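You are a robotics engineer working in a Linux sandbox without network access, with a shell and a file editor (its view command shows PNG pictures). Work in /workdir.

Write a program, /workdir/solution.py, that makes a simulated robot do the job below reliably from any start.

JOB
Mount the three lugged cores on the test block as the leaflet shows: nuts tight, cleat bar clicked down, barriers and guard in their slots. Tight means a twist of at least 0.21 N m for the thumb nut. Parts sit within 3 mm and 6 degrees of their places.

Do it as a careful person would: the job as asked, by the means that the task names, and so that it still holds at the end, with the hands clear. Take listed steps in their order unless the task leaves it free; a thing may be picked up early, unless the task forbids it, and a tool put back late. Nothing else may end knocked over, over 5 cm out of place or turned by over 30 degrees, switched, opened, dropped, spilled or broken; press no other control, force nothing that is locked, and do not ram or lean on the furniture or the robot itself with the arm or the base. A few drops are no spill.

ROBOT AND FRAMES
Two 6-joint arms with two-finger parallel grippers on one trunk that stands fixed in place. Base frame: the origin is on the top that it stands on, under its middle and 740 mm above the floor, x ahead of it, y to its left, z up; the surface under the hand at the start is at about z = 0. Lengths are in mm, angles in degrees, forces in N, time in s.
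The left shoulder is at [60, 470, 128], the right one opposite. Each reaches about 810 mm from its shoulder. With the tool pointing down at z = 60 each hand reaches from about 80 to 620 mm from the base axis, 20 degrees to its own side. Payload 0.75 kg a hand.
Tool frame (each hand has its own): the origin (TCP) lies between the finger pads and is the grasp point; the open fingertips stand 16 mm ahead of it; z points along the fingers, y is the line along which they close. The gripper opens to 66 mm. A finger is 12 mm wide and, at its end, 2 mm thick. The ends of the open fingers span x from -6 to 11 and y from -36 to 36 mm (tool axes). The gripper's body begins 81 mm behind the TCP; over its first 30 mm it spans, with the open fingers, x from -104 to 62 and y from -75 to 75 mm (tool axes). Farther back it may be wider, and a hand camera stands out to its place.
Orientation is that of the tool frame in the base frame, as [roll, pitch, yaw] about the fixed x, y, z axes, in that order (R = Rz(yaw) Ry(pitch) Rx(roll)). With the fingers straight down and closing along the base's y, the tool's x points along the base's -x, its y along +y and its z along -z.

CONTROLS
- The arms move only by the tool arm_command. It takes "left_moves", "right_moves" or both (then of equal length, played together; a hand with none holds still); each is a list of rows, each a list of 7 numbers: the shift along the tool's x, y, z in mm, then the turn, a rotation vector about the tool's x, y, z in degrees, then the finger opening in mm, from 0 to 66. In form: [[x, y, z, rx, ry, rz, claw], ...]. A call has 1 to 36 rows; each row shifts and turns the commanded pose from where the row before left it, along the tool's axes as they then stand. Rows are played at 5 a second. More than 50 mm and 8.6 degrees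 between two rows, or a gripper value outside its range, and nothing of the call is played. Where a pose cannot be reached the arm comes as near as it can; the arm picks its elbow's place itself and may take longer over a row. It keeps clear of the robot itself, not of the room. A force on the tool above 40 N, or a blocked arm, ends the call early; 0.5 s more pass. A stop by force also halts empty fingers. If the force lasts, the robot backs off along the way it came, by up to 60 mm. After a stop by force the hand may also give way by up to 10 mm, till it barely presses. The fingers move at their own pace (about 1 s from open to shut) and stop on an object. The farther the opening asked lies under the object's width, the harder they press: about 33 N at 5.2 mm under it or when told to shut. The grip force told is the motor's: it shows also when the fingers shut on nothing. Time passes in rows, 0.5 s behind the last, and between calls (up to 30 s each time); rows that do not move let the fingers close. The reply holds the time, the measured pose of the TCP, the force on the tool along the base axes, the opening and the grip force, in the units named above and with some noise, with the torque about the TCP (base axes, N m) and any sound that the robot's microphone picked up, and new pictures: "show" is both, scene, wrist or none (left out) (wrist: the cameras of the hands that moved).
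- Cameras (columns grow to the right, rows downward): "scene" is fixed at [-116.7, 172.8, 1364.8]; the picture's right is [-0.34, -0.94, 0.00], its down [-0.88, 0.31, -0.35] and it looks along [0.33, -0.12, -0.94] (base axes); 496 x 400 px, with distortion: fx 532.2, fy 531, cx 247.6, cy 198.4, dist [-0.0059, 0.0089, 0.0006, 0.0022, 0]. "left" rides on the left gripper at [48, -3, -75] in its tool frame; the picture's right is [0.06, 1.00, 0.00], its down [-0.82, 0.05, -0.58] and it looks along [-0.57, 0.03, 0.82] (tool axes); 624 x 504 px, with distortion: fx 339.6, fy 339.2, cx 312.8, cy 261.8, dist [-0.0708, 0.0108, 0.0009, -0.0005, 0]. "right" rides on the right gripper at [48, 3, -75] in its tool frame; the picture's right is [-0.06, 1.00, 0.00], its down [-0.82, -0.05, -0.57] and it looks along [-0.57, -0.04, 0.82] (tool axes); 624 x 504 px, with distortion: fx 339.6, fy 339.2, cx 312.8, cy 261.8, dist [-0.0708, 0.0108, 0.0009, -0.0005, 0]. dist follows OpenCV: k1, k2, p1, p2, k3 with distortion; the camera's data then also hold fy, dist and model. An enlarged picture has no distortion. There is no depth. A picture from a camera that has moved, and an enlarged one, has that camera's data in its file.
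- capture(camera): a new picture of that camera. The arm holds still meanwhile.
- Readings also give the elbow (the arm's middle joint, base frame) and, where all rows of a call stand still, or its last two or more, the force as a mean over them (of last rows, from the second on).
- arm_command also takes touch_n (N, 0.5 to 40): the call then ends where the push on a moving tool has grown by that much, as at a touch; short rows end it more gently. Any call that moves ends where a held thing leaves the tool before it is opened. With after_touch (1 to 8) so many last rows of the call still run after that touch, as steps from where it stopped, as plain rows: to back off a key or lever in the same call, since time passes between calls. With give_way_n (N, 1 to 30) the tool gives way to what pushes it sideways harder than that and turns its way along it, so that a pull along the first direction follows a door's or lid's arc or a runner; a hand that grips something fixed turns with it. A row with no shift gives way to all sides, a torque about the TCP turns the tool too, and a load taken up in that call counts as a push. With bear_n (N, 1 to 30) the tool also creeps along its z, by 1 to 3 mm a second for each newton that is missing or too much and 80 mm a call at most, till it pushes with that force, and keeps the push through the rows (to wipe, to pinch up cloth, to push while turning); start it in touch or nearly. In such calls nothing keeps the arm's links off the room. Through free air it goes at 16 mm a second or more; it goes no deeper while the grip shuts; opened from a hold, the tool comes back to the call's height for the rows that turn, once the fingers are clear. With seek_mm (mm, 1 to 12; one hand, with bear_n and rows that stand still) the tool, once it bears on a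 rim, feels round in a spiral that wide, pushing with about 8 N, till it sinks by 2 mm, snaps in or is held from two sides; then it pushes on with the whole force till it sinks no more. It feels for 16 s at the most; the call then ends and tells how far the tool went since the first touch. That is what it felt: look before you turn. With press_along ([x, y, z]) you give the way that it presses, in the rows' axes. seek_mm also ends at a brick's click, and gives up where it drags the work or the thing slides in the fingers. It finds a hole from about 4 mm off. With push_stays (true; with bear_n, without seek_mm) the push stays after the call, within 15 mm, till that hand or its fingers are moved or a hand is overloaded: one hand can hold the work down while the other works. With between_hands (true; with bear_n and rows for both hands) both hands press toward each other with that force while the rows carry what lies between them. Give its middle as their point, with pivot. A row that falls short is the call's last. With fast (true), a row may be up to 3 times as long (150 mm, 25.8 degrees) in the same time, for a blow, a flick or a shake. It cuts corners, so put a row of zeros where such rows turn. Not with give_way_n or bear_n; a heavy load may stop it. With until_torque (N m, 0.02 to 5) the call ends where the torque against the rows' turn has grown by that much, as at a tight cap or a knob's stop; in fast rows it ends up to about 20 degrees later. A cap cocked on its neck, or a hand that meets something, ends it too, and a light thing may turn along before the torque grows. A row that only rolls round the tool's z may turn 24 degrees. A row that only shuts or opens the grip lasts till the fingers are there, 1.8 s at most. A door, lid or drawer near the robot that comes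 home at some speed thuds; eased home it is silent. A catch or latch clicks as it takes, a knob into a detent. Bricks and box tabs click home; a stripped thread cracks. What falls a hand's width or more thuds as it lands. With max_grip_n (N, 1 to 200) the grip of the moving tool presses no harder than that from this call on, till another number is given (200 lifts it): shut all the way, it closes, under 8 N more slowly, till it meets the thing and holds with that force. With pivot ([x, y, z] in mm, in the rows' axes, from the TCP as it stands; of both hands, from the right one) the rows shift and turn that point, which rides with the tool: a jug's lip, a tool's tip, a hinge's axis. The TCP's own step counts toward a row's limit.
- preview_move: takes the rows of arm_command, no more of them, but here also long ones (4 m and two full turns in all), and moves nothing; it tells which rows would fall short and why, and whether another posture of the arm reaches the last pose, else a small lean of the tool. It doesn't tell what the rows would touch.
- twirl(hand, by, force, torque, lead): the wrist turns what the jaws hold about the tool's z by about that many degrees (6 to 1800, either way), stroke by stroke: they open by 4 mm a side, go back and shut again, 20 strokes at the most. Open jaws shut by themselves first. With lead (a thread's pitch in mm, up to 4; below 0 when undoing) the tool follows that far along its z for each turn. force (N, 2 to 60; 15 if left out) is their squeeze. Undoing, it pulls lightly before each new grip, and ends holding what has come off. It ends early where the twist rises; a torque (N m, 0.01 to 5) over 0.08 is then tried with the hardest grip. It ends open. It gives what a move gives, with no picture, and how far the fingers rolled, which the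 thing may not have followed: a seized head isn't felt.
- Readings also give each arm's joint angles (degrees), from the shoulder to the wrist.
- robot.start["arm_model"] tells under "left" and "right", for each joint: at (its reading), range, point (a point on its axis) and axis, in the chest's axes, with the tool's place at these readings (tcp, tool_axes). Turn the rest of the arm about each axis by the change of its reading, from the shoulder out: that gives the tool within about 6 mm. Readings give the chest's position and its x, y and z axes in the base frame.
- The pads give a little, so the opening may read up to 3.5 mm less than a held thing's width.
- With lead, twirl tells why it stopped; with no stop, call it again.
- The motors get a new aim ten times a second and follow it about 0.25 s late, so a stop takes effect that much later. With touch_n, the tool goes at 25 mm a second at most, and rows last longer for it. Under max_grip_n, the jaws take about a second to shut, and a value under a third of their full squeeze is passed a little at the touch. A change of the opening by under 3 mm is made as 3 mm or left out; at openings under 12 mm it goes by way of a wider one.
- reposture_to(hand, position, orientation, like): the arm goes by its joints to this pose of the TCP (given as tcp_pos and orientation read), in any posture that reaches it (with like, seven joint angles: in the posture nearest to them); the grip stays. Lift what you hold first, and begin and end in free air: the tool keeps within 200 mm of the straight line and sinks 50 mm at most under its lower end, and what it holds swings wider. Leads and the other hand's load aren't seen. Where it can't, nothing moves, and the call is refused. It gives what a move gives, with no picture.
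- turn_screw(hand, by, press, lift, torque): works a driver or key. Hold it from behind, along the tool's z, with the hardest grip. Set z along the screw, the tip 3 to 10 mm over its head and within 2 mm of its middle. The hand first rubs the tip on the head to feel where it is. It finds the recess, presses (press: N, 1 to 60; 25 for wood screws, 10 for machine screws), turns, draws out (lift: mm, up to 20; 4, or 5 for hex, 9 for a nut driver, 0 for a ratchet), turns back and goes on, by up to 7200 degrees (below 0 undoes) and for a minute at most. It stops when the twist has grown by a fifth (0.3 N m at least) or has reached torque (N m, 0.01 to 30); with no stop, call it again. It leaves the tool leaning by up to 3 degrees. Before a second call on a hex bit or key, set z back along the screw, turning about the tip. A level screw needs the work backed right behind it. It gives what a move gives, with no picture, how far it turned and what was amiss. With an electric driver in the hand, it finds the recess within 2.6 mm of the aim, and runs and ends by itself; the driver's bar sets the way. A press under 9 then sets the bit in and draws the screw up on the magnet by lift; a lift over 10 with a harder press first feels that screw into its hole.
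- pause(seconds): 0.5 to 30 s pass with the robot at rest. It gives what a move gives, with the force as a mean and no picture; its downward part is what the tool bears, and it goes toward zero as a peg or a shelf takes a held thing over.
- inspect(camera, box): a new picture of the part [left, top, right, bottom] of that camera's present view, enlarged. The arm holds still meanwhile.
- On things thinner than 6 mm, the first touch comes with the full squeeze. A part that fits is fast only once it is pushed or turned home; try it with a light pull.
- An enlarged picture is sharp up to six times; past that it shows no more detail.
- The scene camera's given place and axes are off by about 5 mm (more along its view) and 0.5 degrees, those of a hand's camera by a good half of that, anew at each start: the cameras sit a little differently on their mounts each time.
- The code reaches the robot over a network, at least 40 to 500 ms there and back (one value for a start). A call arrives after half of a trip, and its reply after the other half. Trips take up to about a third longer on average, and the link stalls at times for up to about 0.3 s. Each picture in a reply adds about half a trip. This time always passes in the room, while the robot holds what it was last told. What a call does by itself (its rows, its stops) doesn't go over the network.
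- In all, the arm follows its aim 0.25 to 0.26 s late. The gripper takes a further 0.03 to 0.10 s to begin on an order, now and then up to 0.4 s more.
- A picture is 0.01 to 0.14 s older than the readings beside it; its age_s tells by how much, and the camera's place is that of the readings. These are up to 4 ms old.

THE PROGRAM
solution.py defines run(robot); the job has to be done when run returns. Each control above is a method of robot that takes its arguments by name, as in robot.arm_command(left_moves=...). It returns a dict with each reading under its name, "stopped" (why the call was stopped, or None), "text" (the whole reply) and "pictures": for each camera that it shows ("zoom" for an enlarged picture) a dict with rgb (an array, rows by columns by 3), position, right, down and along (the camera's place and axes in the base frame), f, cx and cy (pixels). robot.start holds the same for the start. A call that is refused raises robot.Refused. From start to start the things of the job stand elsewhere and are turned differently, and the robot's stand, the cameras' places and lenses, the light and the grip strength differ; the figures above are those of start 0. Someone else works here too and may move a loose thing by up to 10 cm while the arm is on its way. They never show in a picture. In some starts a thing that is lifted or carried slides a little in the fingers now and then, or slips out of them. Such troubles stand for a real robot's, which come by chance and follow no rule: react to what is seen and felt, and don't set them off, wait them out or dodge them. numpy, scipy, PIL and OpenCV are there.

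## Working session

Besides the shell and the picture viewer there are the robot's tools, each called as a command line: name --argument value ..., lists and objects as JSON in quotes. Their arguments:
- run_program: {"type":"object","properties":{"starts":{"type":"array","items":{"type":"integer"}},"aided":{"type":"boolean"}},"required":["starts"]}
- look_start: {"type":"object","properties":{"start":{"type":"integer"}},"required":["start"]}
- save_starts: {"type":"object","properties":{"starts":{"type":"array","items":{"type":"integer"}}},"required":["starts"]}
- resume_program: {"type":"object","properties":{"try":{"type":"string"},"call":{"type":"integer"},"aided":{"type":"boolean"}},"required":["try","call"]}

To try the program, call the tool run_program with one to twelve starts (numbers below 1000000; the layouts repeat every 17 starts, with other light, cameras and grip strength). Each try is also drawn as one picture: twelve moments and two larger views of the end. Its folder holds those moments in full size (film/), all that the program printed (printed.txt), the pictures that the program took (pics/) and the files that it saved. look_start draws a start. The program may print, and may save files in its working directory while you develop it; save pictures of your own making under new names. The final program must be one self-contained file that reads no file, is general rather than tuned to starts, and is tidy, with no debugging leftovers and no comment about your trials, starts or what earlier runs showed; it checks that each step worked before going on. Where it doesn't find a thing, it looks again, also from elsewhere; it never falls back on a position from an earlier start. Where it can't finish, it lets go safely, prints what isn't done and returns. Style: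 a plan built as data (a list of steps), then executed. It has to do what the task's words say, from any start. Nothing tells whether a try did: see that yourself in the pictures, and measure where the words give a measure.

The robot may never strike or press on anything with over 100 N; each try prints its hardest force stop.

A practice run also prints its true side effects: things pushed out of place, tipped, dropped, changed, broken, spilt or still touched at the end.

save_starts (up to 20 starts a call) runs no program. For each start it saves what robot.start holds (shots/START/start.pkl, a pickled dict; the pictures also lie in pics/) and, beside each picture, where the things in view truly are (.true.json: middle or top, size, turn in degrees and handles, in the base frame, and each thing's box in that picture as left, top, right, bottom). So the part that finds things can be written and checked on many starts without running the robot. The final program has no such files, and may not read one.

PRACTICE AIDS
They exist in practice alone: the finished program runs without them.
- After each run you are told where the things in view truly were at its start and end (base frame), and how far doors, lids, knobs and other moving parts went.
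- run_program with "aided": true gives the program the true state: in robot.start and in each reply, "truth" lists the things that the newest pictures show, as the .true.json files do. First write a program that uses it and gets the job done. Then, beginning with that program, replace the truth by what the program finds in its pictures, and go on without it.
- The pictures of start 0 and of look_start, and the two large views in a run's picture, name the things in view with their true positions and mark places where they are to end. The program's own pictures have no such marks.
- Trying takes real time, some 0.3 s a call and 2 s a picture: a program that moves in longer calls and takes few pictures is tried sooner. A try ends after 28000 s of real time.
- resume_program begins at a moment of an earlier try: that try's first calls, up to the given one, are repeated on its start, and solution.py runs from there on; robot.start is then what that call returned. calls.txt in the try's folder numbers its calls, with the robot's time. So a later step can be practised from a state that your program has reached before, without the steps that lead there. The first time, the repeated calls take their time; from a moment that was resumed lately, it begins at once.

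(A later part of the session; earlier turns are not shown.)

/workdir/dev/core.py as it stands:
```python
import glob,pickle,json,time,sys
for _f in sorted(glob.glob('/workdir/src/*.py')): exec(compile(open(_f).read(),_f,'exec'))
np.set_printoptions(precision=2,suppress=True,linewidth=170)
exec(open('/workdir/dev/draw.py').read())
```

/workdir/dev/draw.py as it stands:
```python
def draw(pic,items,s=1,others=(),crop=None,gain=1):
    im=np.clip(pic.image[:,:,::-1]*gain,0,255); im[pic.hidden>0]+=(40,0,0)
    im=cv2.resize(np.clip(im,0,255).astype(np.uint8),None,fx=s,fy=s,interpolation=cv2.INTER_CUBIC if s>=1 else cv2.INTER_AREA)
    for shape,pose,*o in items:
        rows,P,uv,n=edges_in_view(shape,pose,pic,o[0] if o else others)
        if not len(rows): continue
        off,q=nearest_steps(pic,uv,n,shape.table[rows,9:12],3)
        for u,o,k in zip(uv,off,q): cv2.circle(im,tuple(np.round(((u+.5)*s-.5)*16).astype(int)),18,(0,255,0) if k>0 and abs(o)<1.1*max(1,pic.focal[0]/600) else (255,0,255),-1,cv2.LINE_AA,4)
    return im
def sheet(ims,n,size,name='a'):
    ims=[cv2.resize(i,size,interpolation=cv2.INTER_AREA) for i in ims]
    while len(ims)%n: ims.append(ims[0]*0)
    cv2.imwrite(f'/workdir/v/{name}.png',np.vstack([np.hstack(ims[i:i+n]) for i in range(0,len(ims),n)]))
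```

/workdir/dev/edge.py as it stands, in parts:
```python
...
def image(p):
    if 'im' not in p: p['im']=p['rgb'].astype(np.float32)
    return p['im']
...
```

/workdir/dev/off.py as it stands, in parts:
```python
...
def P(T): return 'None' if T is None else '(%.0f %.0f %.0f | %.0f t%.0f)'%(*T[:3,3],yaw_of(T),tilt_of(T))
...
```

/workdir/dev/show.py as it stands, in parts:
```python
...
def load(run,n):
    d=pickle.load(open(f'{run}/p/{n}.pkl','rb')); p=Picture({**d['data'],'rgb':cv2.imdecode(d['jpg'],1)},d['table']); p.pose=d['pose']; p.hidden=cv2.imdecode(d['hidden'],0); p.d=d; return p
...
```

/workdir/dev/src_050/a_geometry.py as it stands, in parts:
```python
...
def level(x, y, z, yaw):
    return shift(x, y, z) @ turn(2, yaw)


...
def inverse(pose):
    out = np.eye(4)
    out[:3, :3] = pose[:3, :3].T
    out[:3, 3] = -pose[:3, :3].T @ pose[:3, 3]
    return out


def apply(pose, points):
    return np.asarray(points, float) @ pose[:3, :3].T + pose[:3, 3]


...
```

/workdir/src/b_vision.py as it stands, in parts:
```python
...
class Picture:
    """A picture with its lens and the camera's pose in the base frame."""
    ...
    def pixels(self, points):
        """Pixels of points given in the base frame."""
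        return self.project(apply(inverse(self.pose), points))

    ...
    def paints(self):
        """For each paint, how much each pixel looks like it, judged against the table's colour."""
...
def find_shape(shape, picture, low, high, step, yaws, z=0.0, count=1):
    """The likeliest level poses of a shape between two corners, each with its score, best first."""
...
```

```bash
cd /workdir; cat src/b_vision.py | sed -n 1,330p
```

```text
# ------------------------------------------------------------------------------------- pictures

def ramp(values, zero, one):
    return np.clip((values - zero) / (one - zero), 0, 1)


class Picture:
    """A picture with its lens and the camera's pose in the base frame."""

    def __init__(self, data, table=None):
        self.table = table
        self.image = np.asarray(data["rgb"], np.float32)
        self.height, self.width = self.image.shape[:2]
        self.focal = np.array([data["f"], data.get("fy", data["f"])], float)
        self.centre = np.array([data["cx"], data["cy"]], float)
        self.distortion = np.asarray(data.get("dist", np.zeros(5)), float)
        left, _, right = np.linalg.svd(np.array([data["right"], data["down"], data["along"]]).T)
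        self.pose = shift(*data["position"])
        self.pose[:3, :3] = left @ right
        self.hidden = np.zeros((self.height, self.width), np.uint8)

    def project(self, points):
        """Pixels of points given in the camera's frame."""
        depth = np.maximum(points[..., 2], 1.0)
        x, y = np.clip(points[..., 0] / depth, -1.6, 1.6), np.clip(points[..., 1] / depth, -1.6, 1.6)
        k1, k2, p1, p2, k3 = self.distortion
        r2 = x * x + y * y
        scale = 1 + r2 * (k1 + r2 * (k2 + r2 * k3))
        bent = np.stack([x * scale + 2 * p1 * x * y + p2 * (r2 + 2 * x * x),
                         y * scale + p1 * (r2 + 2 * y * y) + 2 * p2 * x * y], -1)
        return bent * self.focal + self.centre

    def pixels(self, points):
        """Pixels of points given in the base frame."""
        return self.project(apply(inverse(self.pose), points))

    def shows(self, pixels, margin=3):
        u, v = np.round(pixels[..., 0]).astype(int), np.round(pixels[..., 1]).astype(int)
        inside = (u >= margin) & (u < self.width - margin) & (v >= margin) & (v < self.height - margin)
        return inside & (self.hidden[v.clip(0, self.height - 1), u.clip(0, self.width - 1)] == 0)

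    def colours(self, pixels):
        grid = pixels.astype(np.float32)
        return cv2.remap(self.image, grid[..., 0], grid[..., 1], cv2.INTER_LINEAR,
                         borderMode=cv2.BORDER_REPLICATE)

    def hide(self, bodies):
        """Marks convex bodies, given by their corners in the base frame, as hiding the view."""
        for corners in apply(inverse(self.pose), bodies):
            if corners[:, 2].min() > 10:
                hull = cv2.convexHull(np.round(self.project(corners)).astype(np.int32))
                cv2.fillConvexPoly(self.hidden, hull, 1)

    def without(self, bodies):
        """A copy with some more bodies masked."""
        picture = copy.copy(self)
        picture.hidden = self.hidden.copy()
        picture.hide(bodies)
        return picture

    def changes_since(self, earlier):
        """A copy that shows only what differs from an earlier picture of the same fixed camera."""
        now, then = (np.log(cv2.GaussianBlur(view.image / view.table, (0, 0), 1) + 0.1) for view in (self, earlier))
        picture = copy.copy(self)
        picture.hidden = cv2.erode(np.uint8(abs(now - then).max(2) < 0.12), np.ones((3, 3)))
        return picture

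    def table_colour(self):
        """The commonest of the bright colours where the table is in view."""
        pixels = self.pixels(grid(np.arange(60, 480, 6), np.arange(-450, 450, 6), [0]))
        colours = self.colours(pixels[self.shows(pixels)][None])[0]
        return np.median(colours[colours[:, 1] > 0.65 * np.percentile(colours[:, 1], 90)], axis=0)

    @cached_property
    def paints(self):
        """For each paint, how much each pixel looks like it, judged against the table's colour."""
        r, g, b = np.log(cv2.GaussianBlur(self.image, (0, 0), 0.6) / self.table + 0.04).transpose(2, 0, 1)
        red, blue, light = r - g, b - g, (r + g + b) / 3
        green = ramp(red, -0.08, -0.22) * ramp(blue, 0.25, 0.1)
        wood = ramp(red, 0.03, 0.09) * ramp(red, 0.36, 0.26) * ramp(blue, -0.45, -0.3) * ramp(light, -0.05, -0.15)
        return {"red": ramp(red, 0.3, 0.6) * ramp(r, -0.7, -0.45),
                "yellow": ramp(0.4 * light - blue, 0.07, 0.2) * ramp(red, 0.55, 0.4) * ramp(red, -0.25, -0.1),
                "blue": ramp(blue, 0.25, 0.45) * ramp(red, -0.08, -0.22),
                "green": green, "wood": wood, "wood or green": np.minimum(wood + green, 1),
                "dark": ramp(light, -0.22, -0.42),
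                "black": ramp(light, -0.3, -0.55) * ramp(abs(red + 0.05), 0.3, 0.17) * ramp(blue, -0.2, -0.05),
                "white": ramp(blue, 0.025, 0.075) * ramp(light, -0.45, -0.25) * ramp(abs(red), 0.3, 0.2)}


# ---------------------------------------------------------------------------------- edge models

BRIGHT, DARK, EITHER = np.ones(3), -np.ones(3), NONE


class Shape:
    """Points along the visible edges of a rigid thing, and boxes that fill it, in its own frame.

    Each point has a tangent, an outward direction, the colour step expected from outside to
    inside, and the normals of the two faces that meet there. An outline point counts where just
    one of these faces is seen, any other point where both are. A point with a radius stands for
    the outline of a tube round it.
    """

    def __init__(self, skin=0.0):
        self.skin = skin
        self.table = np.zeros((0, 20))
        self.boxes = np.zeros((0, 2, 3))
        self.spots = []

    def add(self, points, tangent, out, step, faces, outline=False, radius=0.0):
        columns = [np.broadcast_to(v, points.shape) for v in (points, tangent, out, unit(step), *faces)]
        extra = np.broadcast_to([float(outline), radius], (len(points), 2))
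        self.table = np.vstack([self.table, np.hstack(columns + [extra])])

    def line(self, a, b, count, out, step, faces=(Z, Z), outline=False, radius=0.0):
        a, b = np.array(a, float), np.array(b, float)
        points = a + (b - a) * np.linspace(0, 1, count + 2)[1:-1, None]
        self.add(points, unit(b - a), out, step, faces, outline, radius)

    def rectangle(self, centre, half, counts, step, face=Z):
        for along, across in ((0, 1), (1, 0)):
            for sign in (-1, 1):
                out, reach = sign * np.eye(3)[across], half[along] * np.eye(3)[along]
                middle = np.array(centre) + half[across] * out
                self.line(middle - reach, middle + reach, counts[along], out, step, (face, face))

    def ring(self, centre, radius, count, step, axis=Z, slopes=(0, 0), outline=False):
        """A circle where two faces meet, whose normals lean outward from the axis by so many degrees."""
        first = unit(np.cross(axis, (0.3, 0.5, 0.8)))
        angles = np.linspace(0, 2 * np.pi, count, endpoint=False)[:, None]
        radial = np.cos(angles) * first + np.sin(angles) * np.cross(axis, first)
        faces = [np.cos(slope) * axis + np.sin(slope) * radial for slope in np.radians(slopes)]
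        self.add(np.array(centre) + radius * radial, np.cross(axis, radial), sum(faces) if outline else radial,
                 step, faces, outline)

    def tube(self, a, b, radius, count, step):
        self.line(a, b, count, NONE, step, (NONE, NONE), radius=radius)
        self.line(b, a, count, NONE, step, (NONE, NONE), radius=radius)

    def slab(self, low, high, counts, step, chamfer=0.0):
        """The outline of a box with chamfered edges, with so many points along x, y and z."""
        middle, half, axes = np.add(low, high) / 2, np.subtract(high, low) / 2, np.eye(3)
        for along, first, second in itertools.permutations(range(3)):
            for a, b in itertools.product((-1, 1), repeat=2):
                face, other = a * axes[first], b * axes[second]
                centre = middle + half[first] * face + (half[second] - chamfer) * other
                reach = (half[along] - chamfer) * axes[along]
                self.line(centre - reach, centre + reach, counts[along], face + other, step,
                          (face, unit(face + other)), True)
        self.fill(np.add(low, chamfer), np.subtract(high, chamfer))

    def fill(self, low, high):
        self.boxes = np.concatenate([self.boxes, [[low, high]]])

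    def include(self, other, offset):
        self.table = np.vstack([self.table, other.table + np.r_[offset, np.zeros(17)]])
        self.boxes = np.concatenate([self.boxes, other.boxes + offset])

    @property
    def bulk(self):
        """Boxes that take in the whole thing."""
        return self.boxes + [[-self.skin], [self.skin]]

    @property
    def outer_box(self):
        return np.array([[self.bulk.min((0, 1)), self.bulk.max((0, 1))]])

    def paint(self, paint, weight, xs, ys, z):
        """Spots that show a paint, or with a weight below zero, that don't."""
        points = grid(xs, ys, [z])
        self.spots += [(paint, weight / len(points), point) for point in points]

    @property
    def main_paints(self):
        totals = {}
        for paint, weight, _ in self.spots:
            totals[paint] = totals.get(paint, 0) + max(weight, 0)
        return [paint for paint, total in totals.items() if total > 0.25]

    def heights(self, pose):
        """The heights of the lowest and the highest edge point."""
        z = apply(pose, self.table[:, :3])[:, 2]
        girth = self.table[:, 19] * np.sqrt(np.maximum(1 - (self.table[:, 3:6] @ pose[2, :3]) ** 2, 0))
        return (z - girth).min(), (z + girth).max()

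    def edges(self, eye):
        """Edge points, their outward directions and which of them face an eye."""
        points, tangent, out, _, first, second = np.split(self.table[:, :18], 6, axis=1)
        outline, radius = self.table[:, 18] > 0, self.table[:, 19:]
        ray = points - eye
        across = ray - tangent * np.sum(ray * tangent, 1, keepdims=True)
        sine = np.minimum(radius / np.linalg.norm(across, axis=1, keepdims=True), 0.9)
        side = unit(np.cross(tangent, ray)) * np.sqrt(1 - sine ** 2) - unit(across) * sine
        a, b = -np.sum(unit(ray) * first, 1), -np.sum(unit(ray) * second, 1)
        facing = np.where(outline, a * b < 0, np.minimum(a, b) > 0.12) | (radius[:, 0] > 0)
        return points + radius * side, np.where(radius > 0, side, out), facing

    def covers(self, eye, points, grow):
        """Which points lie behind this thing, as seen from an eye."""
        ray = eye - points
        length = np.linalg.norm(ray, axis=1)
        ray = unit(ray) + 1e-9
        a = (self.boxes[:, None, 0] - grow - points) / ray
        b = (self.boxes[:, None, 1] + grow - points) / ray
        enter, leave = np.minimum(a, b).max(2), np.maximum(a, b).min(2)
        return ((leave > np.maximum(enter, 1.5)) & (enter < length)).any(0)


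@dataclass
class Fit:
    """A pose fitted to pictures: how many edge points were in view, and how many were met."""
    pose: np.ndarray
    seen: int = 0
    met: int = 0
    information: np.ndarray = None

    @property
    def share(self):
        return self.met / max(self.seen, 1)

    @property
    def merit(self):
        return self.met * self.share

    def pixels_from(self, pose):
        """About how many pixels the edges lie from where another pose has them."""
        twist = between(pose, self.pose)
        return 0.8 * np.sqrt(twist @ self.information @ twist / max(self.met, 1))


def seen_from(information, frame):
    """The information about a thing's pose, from what is known along the axes of a frame on it."""
    axes, to_frame = frame[:3, :3].T, np.zeros((6, 6))
    to_frame[:3, :3] = to_frame[3:, 3:] = axes
    to_frame[:3, 3:] = axes @ np.cross(np.eye(3), frame[:3, 3]).T * np.pi / 180
    return to_frame.T @ information @ to_frame


def edges_in_view(shape, pose, picture, others=()):
    """Rows, points, pixels and pixel normals of the shape's edge points that a picture shows."""
    to_camera = inverse(picture.pose) @ pose
    eye = inverse(to_camera)[:3, 3]
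    points, out, facing = shape.edges(eye)
    rows = np.flatnonzero(facing)
    seen = apply(to_camera, points[rows])
    rows = rows[(seen[:, 2] > 15) & picture.shows(picture.project(seen))]
    rows = rows[~shape.covers(eye, points[rows], -0.3)]
    for other, place in others:
        there = inverse(place)
        rows = rows[~other.covers(apply(there, picture.pose[:3, 3]), apply(there @ pose, points[rows]), 1.0)]
    points = points[rows]
    pixels, ahead, outside = (picture.project(apply(to_camera, points + 0.1 * d))
                              for d in (NONE, shape.table[rows, 3:6], out[rows]))
    normals = unit(ahead - pixels)[:, ::-1] * (1, -1)
    normals *= np.where(np.sum(normals * (outside - pixels), 1) < 0, -1, 1)[:, None]
    return rows, points, pixels, normals


def nearest_steps(picture, pixels, normals, steps, reach):
    """Offset along each normal to the likeliest colour step of the expected kind, and its strength."""
    offsets = np.arange(-reach - 1.5, reach + 1.6, 0.5)
    line = pixels[:, None] + offsets[:, None] * normals[:, None]
    aside = (normals[:, ::-1] * (1, -1))[:, None]
    profile = sum(picture.colours(line + k * aside) for k in (-1, 0, 1)) / 3
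    change, offsets = profile[:, :-4] - profile[:, 4:], offsets[2:-2]
    height = np.where(steps.any(1)[:, None], np.sum(change * steps[:, None], 2), np.linalg.norm(change, axis=2))
    strength = height / (np.linalg.norm(profile[:, :-4] + profile[:, 4:], axis=2) / 2 + 60)
    peak = np.zeros(height.shape, bool)
    peak[:, 1:-1] = (height[:, 1:-1] >= height[:, :-2]) & (height[:, 1:-1] > height[:, 2:])
    merit = np.sqrt(np.where(peak & (strength > 0.04), strength, 0)) * np.exp(-0.5 * (offsets / reach) ** 2)
    i, j = np.arange(len(pixels)), merit.argmax(1).clip(1, len(offsets) - 2)
    before, top, after = height[i, j - 1], height[i, j], height[i, j + 1]
    fine = np.clip(0.5 * (before - after) / np.minimum(before - 2 * top + after, -1e-6), -1, 1)
    return offsets[j] + 0.5 * fine, np.where(merit[i, j] > 0, strength[i, j], 0)


def edge_jacobian(picture, to_camera, points, normals):
    """Pixels along the normals for each mm and degree that the thing moves along its own axes."""
    seen = apply(to_camera, points)
    pixels = picture.project(seen)
    slope = np.stack([np.sum((picture.project(seen + 0.01 * axis) - pixels) * normals, 1) / 0.01
                      for axis in to_camera[:3, :3].T], 1)
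    return pixels, np.c_[slope, np.cross(points, slope) * np.pi / 180]


def fit_shape(shape, pictures, guess, prior, reaches=(8, 5, 3, 2), others=(), start=None):
    """Moves a shape from a guess, which is as sure as the prior, onto the edges in the pictures."""
    pose = guess if start is None else start
    for reach in reaches:
        matches = []
        for picture in pictures:
            rows, points, pixels, normals = edges_in_view(shape, pose, picture, others)
            if len(rows):
                offsets, strength = nearest_steps(picture, pixels, normals, shape.table[rows, 9:12], reach)
                matches.append((picture, points, pixels + offsets[:, None] * normals, normals, strength))
        if not matches:
            return Fit(pose)
        strength = np.concatenate([match[4] for match in matches])
        for limit in np.geomspace(1.5 * reach, max(reach / 2.5, 1.1), 3):
            errors, slopes = [], []
            for picture, points, targets, normals, _ in matches:
                pixels, slope = edge_jacobian(picture, inverse(picture.pose) @ pose, points, normals)
                errors.append(np.sum((targets - pixels) * normals, 1))
                slopes.append(slope)
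            errors, slopes = np.concatenate(errors), np.concatenate(slopes)
            weights = (np.minimum(strength / 0.12, 1) * np.maximum(1 - (errors / limit) ** 2, 0) ** 2
                       / max(0.8, limit / 2.5) ** 2)
            information = slopes.T @ (slopes * weights[:, None])
            pull = slopes.T @ (weights * errors) - prior @ between(guess, pose)
            pose = pose @ to_pose(np.linalg.solve(information + prior, pull))
    return Fit(pose, len(errors), int(np.sum((strength > 0) & (abs(errors) < 1.1))), information)


# --------------------------------------------------------------------------------- colour search

def paint_scores(shape, picture, low, high, step, yaws, z):
    """Scores of a level shape at each yaw and place of a grid, and how much of it is in view."""
    border = int(max(np.hypot(*point[:2]) for _, _, point in shape.spots) / step) + 2
    counts = np.round(np.subtract(high, low) / step).astype(int) + 1
    xs, ys = (low[k] + step * np.arange(-border, counts[k] + border) for k in (0, 1))
    layers = {}
    for paint, height in {(paint, point[2]) for paint, _, point in shape.spots}:
        pixels = picture.pixels(grid(xs, ys, [z + height])).reshape(len(xs), len(ys), 2).astype(np.float32)
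        shown = picture.shows(pixels).astype(np.float32)
        layers[paint, height] = np.stack([cv2.remap(picture.paints[paint].astype(np.float32), pixels, None,
                                                    cv2.INTER_LINEAR) * shown, shown])
    sums = np.zeros((len(yaws), 2, *counts), np.float32)
    for total, yaw in zip(sums, yaws):
        places = apply(turn(2, yaw), [point for _, _, point in shape.spots])[:, :2]
        for (paint, weight, point), (i, j) in zip(shape.spots, np.round(places / step).astype(int) + border):
```

```bash
cd /workdir; sed -n 330,430p src/b_vision.py; python3 - <<'E'
import json,glob
d=json.load(open(glob.glob('/workdir/shots/0/**/*scene.true.json',recursive=True)[0]))
print(type(d)); 
for t in (d if isinstance(d,list) else d.get('things',d)):
    print(str(t)[:330])
E
ls shots/0 shots/0/*; sed -n 1,40p dev/sc1.py
```

```text
        for (paint, weight, point), (i, j) in zip(shape.spots, np.round(places / step).astype(int) + border):
            layer = layers[paint, point[2]][:, i:i + counts[0], j:j + counts[1]]
            total += np.float32([weight, max(weight, 0)])[:, None, None] * layer
    return sums[:, 0], sums[:, 1]


def find_shape(shape, picture, low, high, step, yaws, z=0.0, count=1):
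    """The likeliest level poses of a shape between two corners, each with its score, best first."""
    def rate(*area):
        score, shown = paint_scores(shape, picture, *area, z)
        return score / (0.3 + 0.7 * np.maximum(shown, 0.3))

    scores, turns, found = rate(low, high, step, yaws), np.arange(-4, 5), []
    for _ in range(count):
        k, i, j = np.unravel_index(scores.argmax(), scores.shape)
        corner, fine_yaws = np.add(low, (step * (i - 1), step * (j - 1))), yaws[k] + turns
        fine = rate(corner, corner + 2 * step, step / 3, fine_yaws)
        fine = cv2.blur(fine.transpose(1, 2, 0), (3, 3)).transpose(2, 0, 1) - 1e-4 * abs(turns)[:, None, None]
        m, a, b = np.unravel_index(fine.argmax(), fine.shape)
        found.append((float(fine.max()), level(*corner + np.multiply((a, b), step / 3), z, fine_yaws[m])))
        near = int(26 / step)
        scores[:, max(i - near, 0):i + near + 1, max(j - near, 0):j + near + 1] = -1
    return sorted(found, key=lambda item: -item[0])


def paint_at(pictures, paint, points):
    """How well the pictures that have a clear view of each point agree that it shows a paint."""
    total = views = 0
    for picture in pictures:
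        pixels = picture.pixels(points)
        u, v = np.moveaxis(np.round(pixels).astype(int).clip(0, (picture.width - 1, picture.height - 1)), -1, 0)
        clear = picture.shows(pixels)
        total, views = total + clear * picture.paints[paint][v, u], views + clear
    return (total / np.maximum(views, min(len(pictures), 2))) ** 2


def paint_blobs(shape, pictures, low, high):
    """Paints and points of the patches of a box that show one of a shape's paints, largest first."""
    axes = [np.arange(a, b + 1, 4) for a, b in zip(low, high)]
    points, blobs = grid(*axes), []
    for paint in shape.main_paints:
        painted = paint_at(pictures, paint, points).reshape([len(axis) for axis in axes]) > 0.3
        labels = ndimage.label(painted, np.ones((3, 3, 3)))[0].ravel()
        blobs += [(paint, points[labels == label]) for label in np.flatnonzero(np.bincount(labels) > 7) if label]
    return sorted(blobs, key=lambda blob: -len(blob[1]))


def poses_on_blob(shape, pictures, blob, rests, count=70, swarm=1600):
    """Differing poses that put a shape's paints where the pictures have them.

    A swarm of poses climbs toward a better match; half of them lie in one of the given ways on the
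    table, and the others in any way.
    """
    random, middle = np.random.default_rng(0), shape.outer_box[0].mean(0)
    paints, weights, spots = (np.array(column) for column in zip(*shape.spots))
    spots, level_ones = spots - middle, np.arange(swarm) < swarm // 2

    def rate(turns, places):
        points = places[:, None] + spots @ turns.transpose(0, 2, 1)
        lowest = (places[:, None, 2] + turns[:, 2] @ (corners_of(shape.boxes).reshape(-1, 3) - middle).T).min(1)
        return np.minimum(lowest + 2, 0) / 20 + sum(
            paint_at(pictures, paint, points[:, paints == paint]) @ weights[paints == paint] for paint in set(paints))

    lying = np.array([turn(2, random.uniform(0, 360)) @ rests[k % len(rests)] for k in range(swarm)])
    turns = np.where(level_ones[:, None, None], lying[:, :3, :3], Rotation.random(swarm, random).as_matrix())
    anchors = random.choice(spots[(paints == blob[0]) & (weights > 0)], swarm)
    places = random.choice(blob[1], swarm) - (turns @ anchors[..., None])[..., 0]
    places[level_ones, 2] = lying[level_ones, 2] @ np.r_[middle, 1]
    scores, freedom = rate(turns, places), np.where(level_ones[:, None], (12, 12, 0, 0, 0, 20), (9, 9, 9, 15, 15, 15))
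    for scale in np.geomspace(1, 0.1, 30):
        steps = random.normal(size=(swarm, 6)) * freedom * scale
        tried = Rotation.from_rotvec(steps[:, 3:], degrees=True).as_matrix() @ turns, places + steps[:, :3]
        rated = rate(*tried)
        better = rated > scores
        turns[better], places[better], scores[better] = tried[0][better], tried[1][better], rated[better]
    marks, poses = np.c_[places / 14, turns[..., 2] / 0.3], []
    while len(poses) < count and scores.max() > 0.1:
        best = scores.argmax()
        poses.append(shift(*places[best] - turns[best] @ middle))
        poses[-1][:3, :3] = turns[best]
        scores[np.linalg.norm(marks - marks[best], axis=1) < 1] = 0
    return poses


def fit_anyhow(shape, pictures, starts, lookalikes, others):
    """The best fit from many starts, tried again from all round that one; overlaps count against a fit."""
    random, middle = np.random.default_rng(0), shift(*shape.outer_box[0].mean(0))
    prior, around = seen_from(sureness(10, 20), middle), solids([(pose, other.boxes) for other, pose in others])

    def merit(fit):
        room = min(clearance(solids([(fit.pose, shape.boxes)]), around), shape.heights(fit.pose)[0])
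        return fit.merit * (1 - 0.3 * ramp(room, -1.5, -4) - 0.3 * ramp(room, 6, 12))

    fits = [fit_shape(shape, pictures, start, prior, (12, 8, 5, 3, 2), others) for start in starts]
    best = max(fits, key=merit, default=Fit(np.eye(4)))
    fits += [fit_shape(shape, pictures, best.pose @ alike, prior, (8, 5, 3, 2), others) for alike in lookalikes]
    for _ in range(3):
        fits.sort(key=merit, reverse=True)
        fits += [fit_shape(shape, pictures, fit.pose @ middle @ to_pose(random.normal(size=6) * (2, 2, 2, 8, 8, 8))
                           @ inverse(middle), prior, (8, 5, 3, 2, 2), others) for fit in fits[:4] * 2]
    return max(fits, key=merit, default=best)
<class 'dict'>
{'name': 'lugged core', 'centre': [351.0, 230.0, 9.0], 'size': [22.0, 150.0, 18.0], 'yaw': -73.0, 'tilt': 0, 'foot_top_z': [0.0, 18.0], 'box': [159, 217, 184, 250]}
{'name': 'lugged core', 'centre': [132.0, 240.0, 9.0], 'size': [22.0, 150.0, 18.0], 'yaw': -168.0, 'tilt': 0, 'foot_top_z': [0.0, 18.0], 'box': [159, 286, 214, 324]}
{'name': 'lugged core', 'centre': [364.0, 359.0, 9.0], 'size': [22.0, 150.0, 18.0], 'yaw': -110.0, 'tilt': 0, 'foot_top_z': [0.0, 18.0], 'box': [112, 211, 125, 265]}
{'name': 'phase barrier', 'centre': [362.0, -231.0, 42.0], 'size': [4.0, 70.0, 60.0], 'yaw': -66.0, 'tilt': 0, 'foot_top_z': [12.0, 72.0], 'box': [315, 156, 337, 176]}
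{'name': 'phase barrier', 'centre': [387.0, -285.0, 42.0], 'size': [4.0, 70.0, 60.0], 'yaw': -66.0, 'tilt': 0, 'foot_top_z': [12.0, 72.0], 'box': [336, 148, 352, 162]}
{'name': 'terminal guard', 'centre': [326.0, 19.0, 47.0], 'size': [229.0, 70.0, 94.0], 'yaw': -170.0, 'tilt': 0, 'foot_top_z': [0.0, 94.0], 'box': [212, 167, 277, 252]}
{'name': 'thumb nut', 'centre': [470.0, -98.0, 9.0], 'size': [29.0, 29.0, 18.0], 'yaw': -129.0, 'tilt': 0, 'foot_top_z': [0.0, 18.0], 'box': [260, 144, 271, 156]}
{'name': 'thumb nut', 'centre': [316.0, -426.0, 9.0], 'size': [29.0, 29.0, 18.0], 'yaw': -156.0, 'tilt': 0, 'foot_top_z': [0.0, 18.0], 'box': [389, 156, 400, 166]}
{'name': 'thumb nut', 'centre': [130.0, -335.0, 9.0], 'size': [29.0, 29.0, 18.0], 'yaw': -39.0, 'tilt': 0, 'foot_top_z': [0.0, 18.0], 'box': [388, 226, 400, 238]}
{'name': 'cleat bar', 'centre': [480.0, -241.0, 12.0], 'size': [210.0, 22.0, 24.0], 'yaw': 83.0, 'tilt': 0, 'foot_top_z': [0.0, 24.0], 'box': [275, 127, 313, 144]}
{'name': 'slotted plywood holder', 'centre': [374.0, -258.0, 13.0], 'size': [120.0, 90.0, 26.0], 'yaw': -66.0, 'tilt': 0, 'foot_top_z': [0.0, 26.0], 'box': [308, 154, 358, 188]}
{'name': 'leaflet', 'centre': [674.0, 36.0, 133.0], 'size': [420.0, 193.0, 265.0], 'yaw': -90.0, 'tilt': 0, 'foot_top_z': [0.0, 265.0], 'box': [100, 10, 276, 156]}
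shots/0/start.pkl

shots/0:
pics
start.pkl

shots/0/pics:
000_left.json
000_left.png
000_left.true.json
000_right.json
000_right.png
000_right.true.json
000_scene.json
000_scene.png
000_scene.true.json
from off import *
ims=[]
for f in sys.argv[1:]:
    im,d,block,leaf,tr=pickle.load(open('/workdir/runs/'+f,'rb')); p=Picture.__new__(Picture); p.__dict__.update(d); p.image=im.astype(np.float32); p.__dict__.pop('paints',None)
    print([(round(s,2),P(T)) for s,T in find_shape(HOLDER.shape,p,TABLE_LOW,TABLE_HIGH,4,HOLDER.yaws,count=12)])
    a=im[...,::-1].copy(); a[p.hidden>0]//=2
    w=np.dstack([p.paints['dark'],p.paints['green'],p.paints['wood']]); ims+= [cv2.resize(a,None,fx=1.5,fy=1.5),cv2.resize((w*255).astype(np.uint8),None,fx=1.5,fy=1.5)]
cv2.imwrite('/workdir/v/a.png',np.vstack([np.hstack(ims[i:i+2]) for i in range(0,len(ims),2)]))
```

```bash
cd /workdir/dev; cat > t24.py <<'E'
from off import *
import json,re
for d in sorted(glob.glob('/workdir/runs/059_*')+glob.glob('/workdir/runs/062_*')):
    s=int(d.split('start')[1]); fs=sorted(glob.glob(d+'/state_[0-9]*.pkl'))
    if not fs: continue
    b=load(fs[-1].split('runs/')[1])
    t=json.load(open('/workdir/shots/%d/pics/000_scene.true.json'%(s%17))); t=t if isinstance(t,list) else t.get('things',t)
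    l=[x for x in t if x['name']=='leaflet']
    if not l or b.leaflet is None: print(s,'none',l,P(b.leaflet)); continue
    T=level(*l[0]['centre'][:2],0,l[0]['yaw']); e=inverse(T)@b.leaflet
    print(s,s%17,P(T),l[0]['size'],'err',P(e),'foot y at ends',np.round(apply(e,np.array([[-210,-96,0],[210,-96,0.]]))[:,1]+96))
E
python3 t24.py
```

```text
2006 0 (674 36 0 | -90 t0) [420.0, 193.0, 265.0] err (-2 4 0 | -0 t0) foot y at ends [4. 4.]
2007 1 (620 109 0 | -89 t0) [420.0, 193.0, 265.0] err (-4 3 0 | -0 t0) foot y at ends [3. 3.]
2008 none [{'name': 'leaflet', 'centre': [670.0, 36.0, 133.0], 'size': [420.0, 193.0, 265.0], 'yaw': -89.0, 'tilt': 0, 'foot_top_z': [0.0, 265.0], 'box': [126, -4, 289, 149]}] None
2009 none [] (-174 42 0 | 91 t0)
2010 4 (639 108 0 | -89 t0) [420.0, 193.0, 265.0] err (4 -0 0 | -1 t0) foot y at ends [ 3. -4.]
2011 5 (634 180 0 | -90 t0) [420.0, 193.0, 265.0] err (-4 4 0 | -1 t0) foot y at ends [8. 1.]
2012 none [{'name': 'leaflet', 'centre': [662.0, -147.0, 133.0], 'size': [420.0, 193.0, 265.0], 'yaw': -96.0, 'tilt': 0, 'foot_top_z': [0.0, 265.0], 'box': [142, -4, 295, 104]}] None
2013 7 (650 77 0 | -89 t0) [420.0, 193.0, 265.0] err (-2 -2 0 | -1 t0) foot y at ends [ 2. -5.]
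2014 8 (665 -6 0 | -89 t0) [420.0, 193.0, 265.0] err (-0 2 0 | -0 t0) foot y at ends [2. 2.]
2015 9 (650 20 0 | -90 t0) [420.0, 193.0, 265.0] err (-3 -2 0 | -1 t0) foot y at ends [ 2. -6.]
2016 10 (518 -183 0 | -83 t0) [420.0, 193.0, 265.0] err (-3 6 0 | 0 t0) foot y at ends [6. 6.]
2017 11 (643 87 0 | -88 t0) [420.0, 193.0, 265.0] err (-2 9 0 | -1 t0) foot y at ends [12.  5.]
2018 12 (671 152 0 | -86 t0) [420.0, 193.0, 265.0] err (-5 -8 0 | -0 t0) foot y at ends [-8. -8.]
2019 13 (675 12 0 | -88 t0) [420.0, 193.0, 265.0] err (-4 -2 0 | 0 t0) foot y at ends [-2. -2.]
2020 14 (657 195 0 | -90 t0) [420.0, 193.0, 265.0] err (2 7 0 | -0 t0) foot y at ends [7. 7.]
2021 15 (677 -11 0 | -87 t0) [420.0, 193.0, 265.0] err (-3 -3 0 | -0 t0) foot y at ends [-3. -3.]
2022 16 (653 -97 0 | -90 t0) [420.0, 193.0, 265.0] err (-4 -5 0 | -1 t0) foot y at ends [-1. -8.]
2023 0 (674 36 0 | -90 t0) [420.0, 193.0, 265.0] err (-5 8 0 | -0 t0) foot y at ends [8. 8.]
2024 1 (620 109 0 | -89 t0) [420.0, 193.0, 265.0] err (1 -5 0 | -0 t0) foot y at ends [-5. -5.]
2025 2 (670 36 0 | -89 t0) [420.0, 193.0, 265.0] err (3 -2 0 | -0 t0) foot y at ends [-2. -2.]
2026 none [] (-168 41 0 | 92 t0)
2027 4 (639 108 0 | -89 t0) [420.0, 193.0, 265.0] err (-3 2 0 | -0 t0) foot y at ends [2. 2.]
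2028 5 (634 180 0 | -90 t0) [420.0, 193.0, 265.0] err (-1 1 0 | -0 t0) foot y at ends [1. 1.]
2029 6 (662 -147 0 | -96 t0) [420.0, 193.0, 265.0] err (1 1 0 | 0 t0) foot y at ends [1. 1.]
```

```bash
cd /workdir; ls runs/059_start2008 | head -30 | tr '\n' ' '; ls runs/059_start2008/pics | head -5; cat dev/sc2.py | head -30; grep -n "scene" dev/harness.py | head; ls runs/*/scene*.pkl 2>/dev/null | wc -l
```

```text
calls.pkl calls.txt film film.png fits.pkl log.txt moves.pkl p pics printed.txt solution.py state_0.pkl state_1.pkl state_2.pkl state_3.pkl state_4.pkl state_5.pkl state_6.pkl state_7.pkl state_8.pkl state_9.pkl 000_left.json
000_left.png
000_right.json
000_right.png
000_scene.json
from off import *
import os,re
res=[]
for d in sorted(glob.glob('/workdir/runs/0*')):
    if int(d.split('/')[-1][:3])<43 or not os.path.exists(d+'/state_1.pkl') or not os.path.exists(d+'/state_0.pkl'): continue
    try: b=load(d.split('/')[-1]+'/state_1.pkl')
    except Exception as e: continue
    part=[p for p in b.parts if p.kind is HOLDER][0]
    if part.pose is None: continue
    fs=sorted(glob.glob(d+'/p/s*.pkl'),key=lambda f:int(re.findall(r'\d+',f)[-1]))
    im,dd,block,leaf,tr=pickle.load(open(fs[1],'rb')); p=Picture.__new__(Picture); p.__dict__.update(dd); p.image=im.astype(np.float32); p.__dict__.pop('paints',None)
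    ok=still_there(part,p)
    if leaf is not None: p=p.without(apply(leaf,corners_of(LEAFLET.bulk)))
    p=p.without(apply(b.block,corners_of(BLOCK.bulk)))
    c=find_shape(HOLDER.shape,p,TABLE_LOW,TABLE_HIGH,4,HOLDER.yaws,count=6)
    t=[(i,s,gap(T,part.pose)[0]) for i,(s,T) in enumerate(c) if gap(T,part.pose)[0]<30]
    f=max([s for s,T in c if gap(T,part.pose)[0]>60],default=0)
    res.append((round(t[0][1],2) if t else 0,t[0][0] if t else -1,round(f,2),round(t[0][2]) if t else -1,bool(ok),d[-13:]))
print(len(res)); print(*sorted(res)[:7],sep='\n'); print(*sorted(res,key=lambda r:-r[2])[:5],sep='\n'); print(max(r[3] for r in res),sum(not r[4] for r in res))
85:    st=dict(hands=[{k:v for k,v in h.__dict__.items() if k not in('robot','held','reply')} for h in hs],held=[h.held and (b.parts.index(h.held[0]),h.held[1]) for h in hs],bench={k:v for k,v in b.__dict__.items() if k not in('robot','hands','parts','calm_scene')},calm=b.calm_scene and dict(image=b.calm_scene.image.astype(np.uint8),table=b.calm_scene.table),parts=[{k:v for k,v in p.__dict__.items() if k not in('kind','failed_holds')} for p in b.parts],n=REC.n)
88:    st=pickle.load(open(glob.glob('/workdir/runs/'+path)[0],'rb')); b=Bench.__new__(Bench); b.__dict__.update(st['bench']); b.robot=robot; b.hands=[]; b.calm_scene=None
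89:    if st.get('calm'): b.calm_scene=Picture.__new__(Picture); b.calm_scene.__dict__.update(st['calm'])
0
```

```bash
cd /workdir/dev; cat > sc3.py <<'E'
from off import *
import os,re,json
TRUE={}
for k in range(17):
    t=json.load(open('/workdir/shots/%d/pics/000_scene.true.json'%k)); t=t if isinstance(t,list) else t.get('things',t)
    l=[x for x in t if x['name']=='leaflet']; TRUE[k]=level(*l[0]['centre'][:2],0,l[0]['yaw']) if l else level(-171,41,0,91)
def scenes():
    seen=set()
    for d in sorted(glob.glob('/workdir/runs/0*'),reverse=True):
        s=int(d.split('start')[1]); fs=sorted(glob.glob(d+'/p/s*.pkl'),key=lambda f:int(re.findall(r'\d+',f)[-1]))
        if s in seen or not fs or not os.path.exists(d+'/state_0.pkl'): continue
        im,dd,block,leaf,tr=pickle.load(open(fs[0],'rb'))
        if block is not None: continue
        seen.add(s)
        p=Picture.__new__(Picture); p.__dict__.update(dd); p.image=im.astype(np.float32); p.__dict__.pop('paints',None)
        yield s,p
if __name__=='__main__':
    res=[]
    for s,p in scenes():
        score,T=find_shape(LEAFLET,p,(-400,-500),(850,500),8,np.arange(0,360,4))[0]
        res.append((round(score,2),s,s%17,P(inverse(TRUE[s%17])@T)))
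    print(len(res)); print(*sorted(res)[:16],sep='\n')
E
python3 sc3.py
```

```text
79
(0.52, 204, 0, '(-8 6 0 | -0 t0)')
(0.53, 2008, 2, '(-3 2 0 | -1 t0)')
(0.56, 2012, 6, '(-7 1 0 | 1 t0)')
(0.57, 112, 10, '(-5 5 0 | -1 t0)')
(0.57, 205, 1, '(-2 4 0 | -0 t0)')
(0.58, 113, 11, '(-8 -11 0 | -8 t0)')
(0.61, 11, 11, '(0 -3 0 | -1 t0)')
(0.63, 109, 7, '(4 -7 0 | -1 t0)')
(0.63, 206, 2, '(30 15 0 | -0 t0)')
(0.65, 4, 4, '(-6 -23 0 | -1 t0)')
(0.65, 15, 15, '(6 -5 0 | -0 t0)')
(0.66, 228, 7, '(7 14 0 | -1 t0)')
(0.68, 2014, 8, '(-7 4 0 | -0 t0)')
(0.69, 231, 10, '(5 1 0 | 0 t0)')
(0.69, 232, 11, '(-4 16 0 | -1 t0)')
(0.7, 44, 10, '(14 8 0 | -2 t0)')
```

```bash
cd /workdir/dev; cat > sc4.py <<'E'
from sc3 import *
want=[int(a) for a in sys.argv[1:]]; ims=[]
for s,p in scenes():
    if s not in want: continue
    T=TRUE[s%17]; q=np.array([[-210,-96.5,0],[210,-96.5,0],[210,54,265],[-210,54,265.]])
    px=p.pixels(apply(T,q)); lo=np.maximum(px.min(0)-20,0).astype(int); 
    a=p.image[...,::-1].astype(np.uint8); w=np.dstack([p.paints['white']]*3)*255
    row=[]
    for im in (a,w.astype(np.uint8)):
        c=np.zeros((190,240,3),np.uint8); x=im[lo[1]:lo[1]+190,lo[0]:lo[0]+240]; c[:x.shape[0],:x.shape[1]]=x
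        c=cv2.resize(c,None,fx=2,fy=2,interpolation=cv2.INTER_CUBIC)
        for u in (px-lo)*2+.5: cv2.circle(c,tuple(map(int,u)),2,(0,0,255),-1)
        cv2.putText(c,str(s),(5,15),0,.5,(0,255,255)); row.append(c)
    ims.append(np.vstack(row))
cv2.imwrite('/workdir/v/a.png',np.hstack(ims))
E
python3 sc4.py 204 113 4 206 && echo ok
```

```text
ok
```

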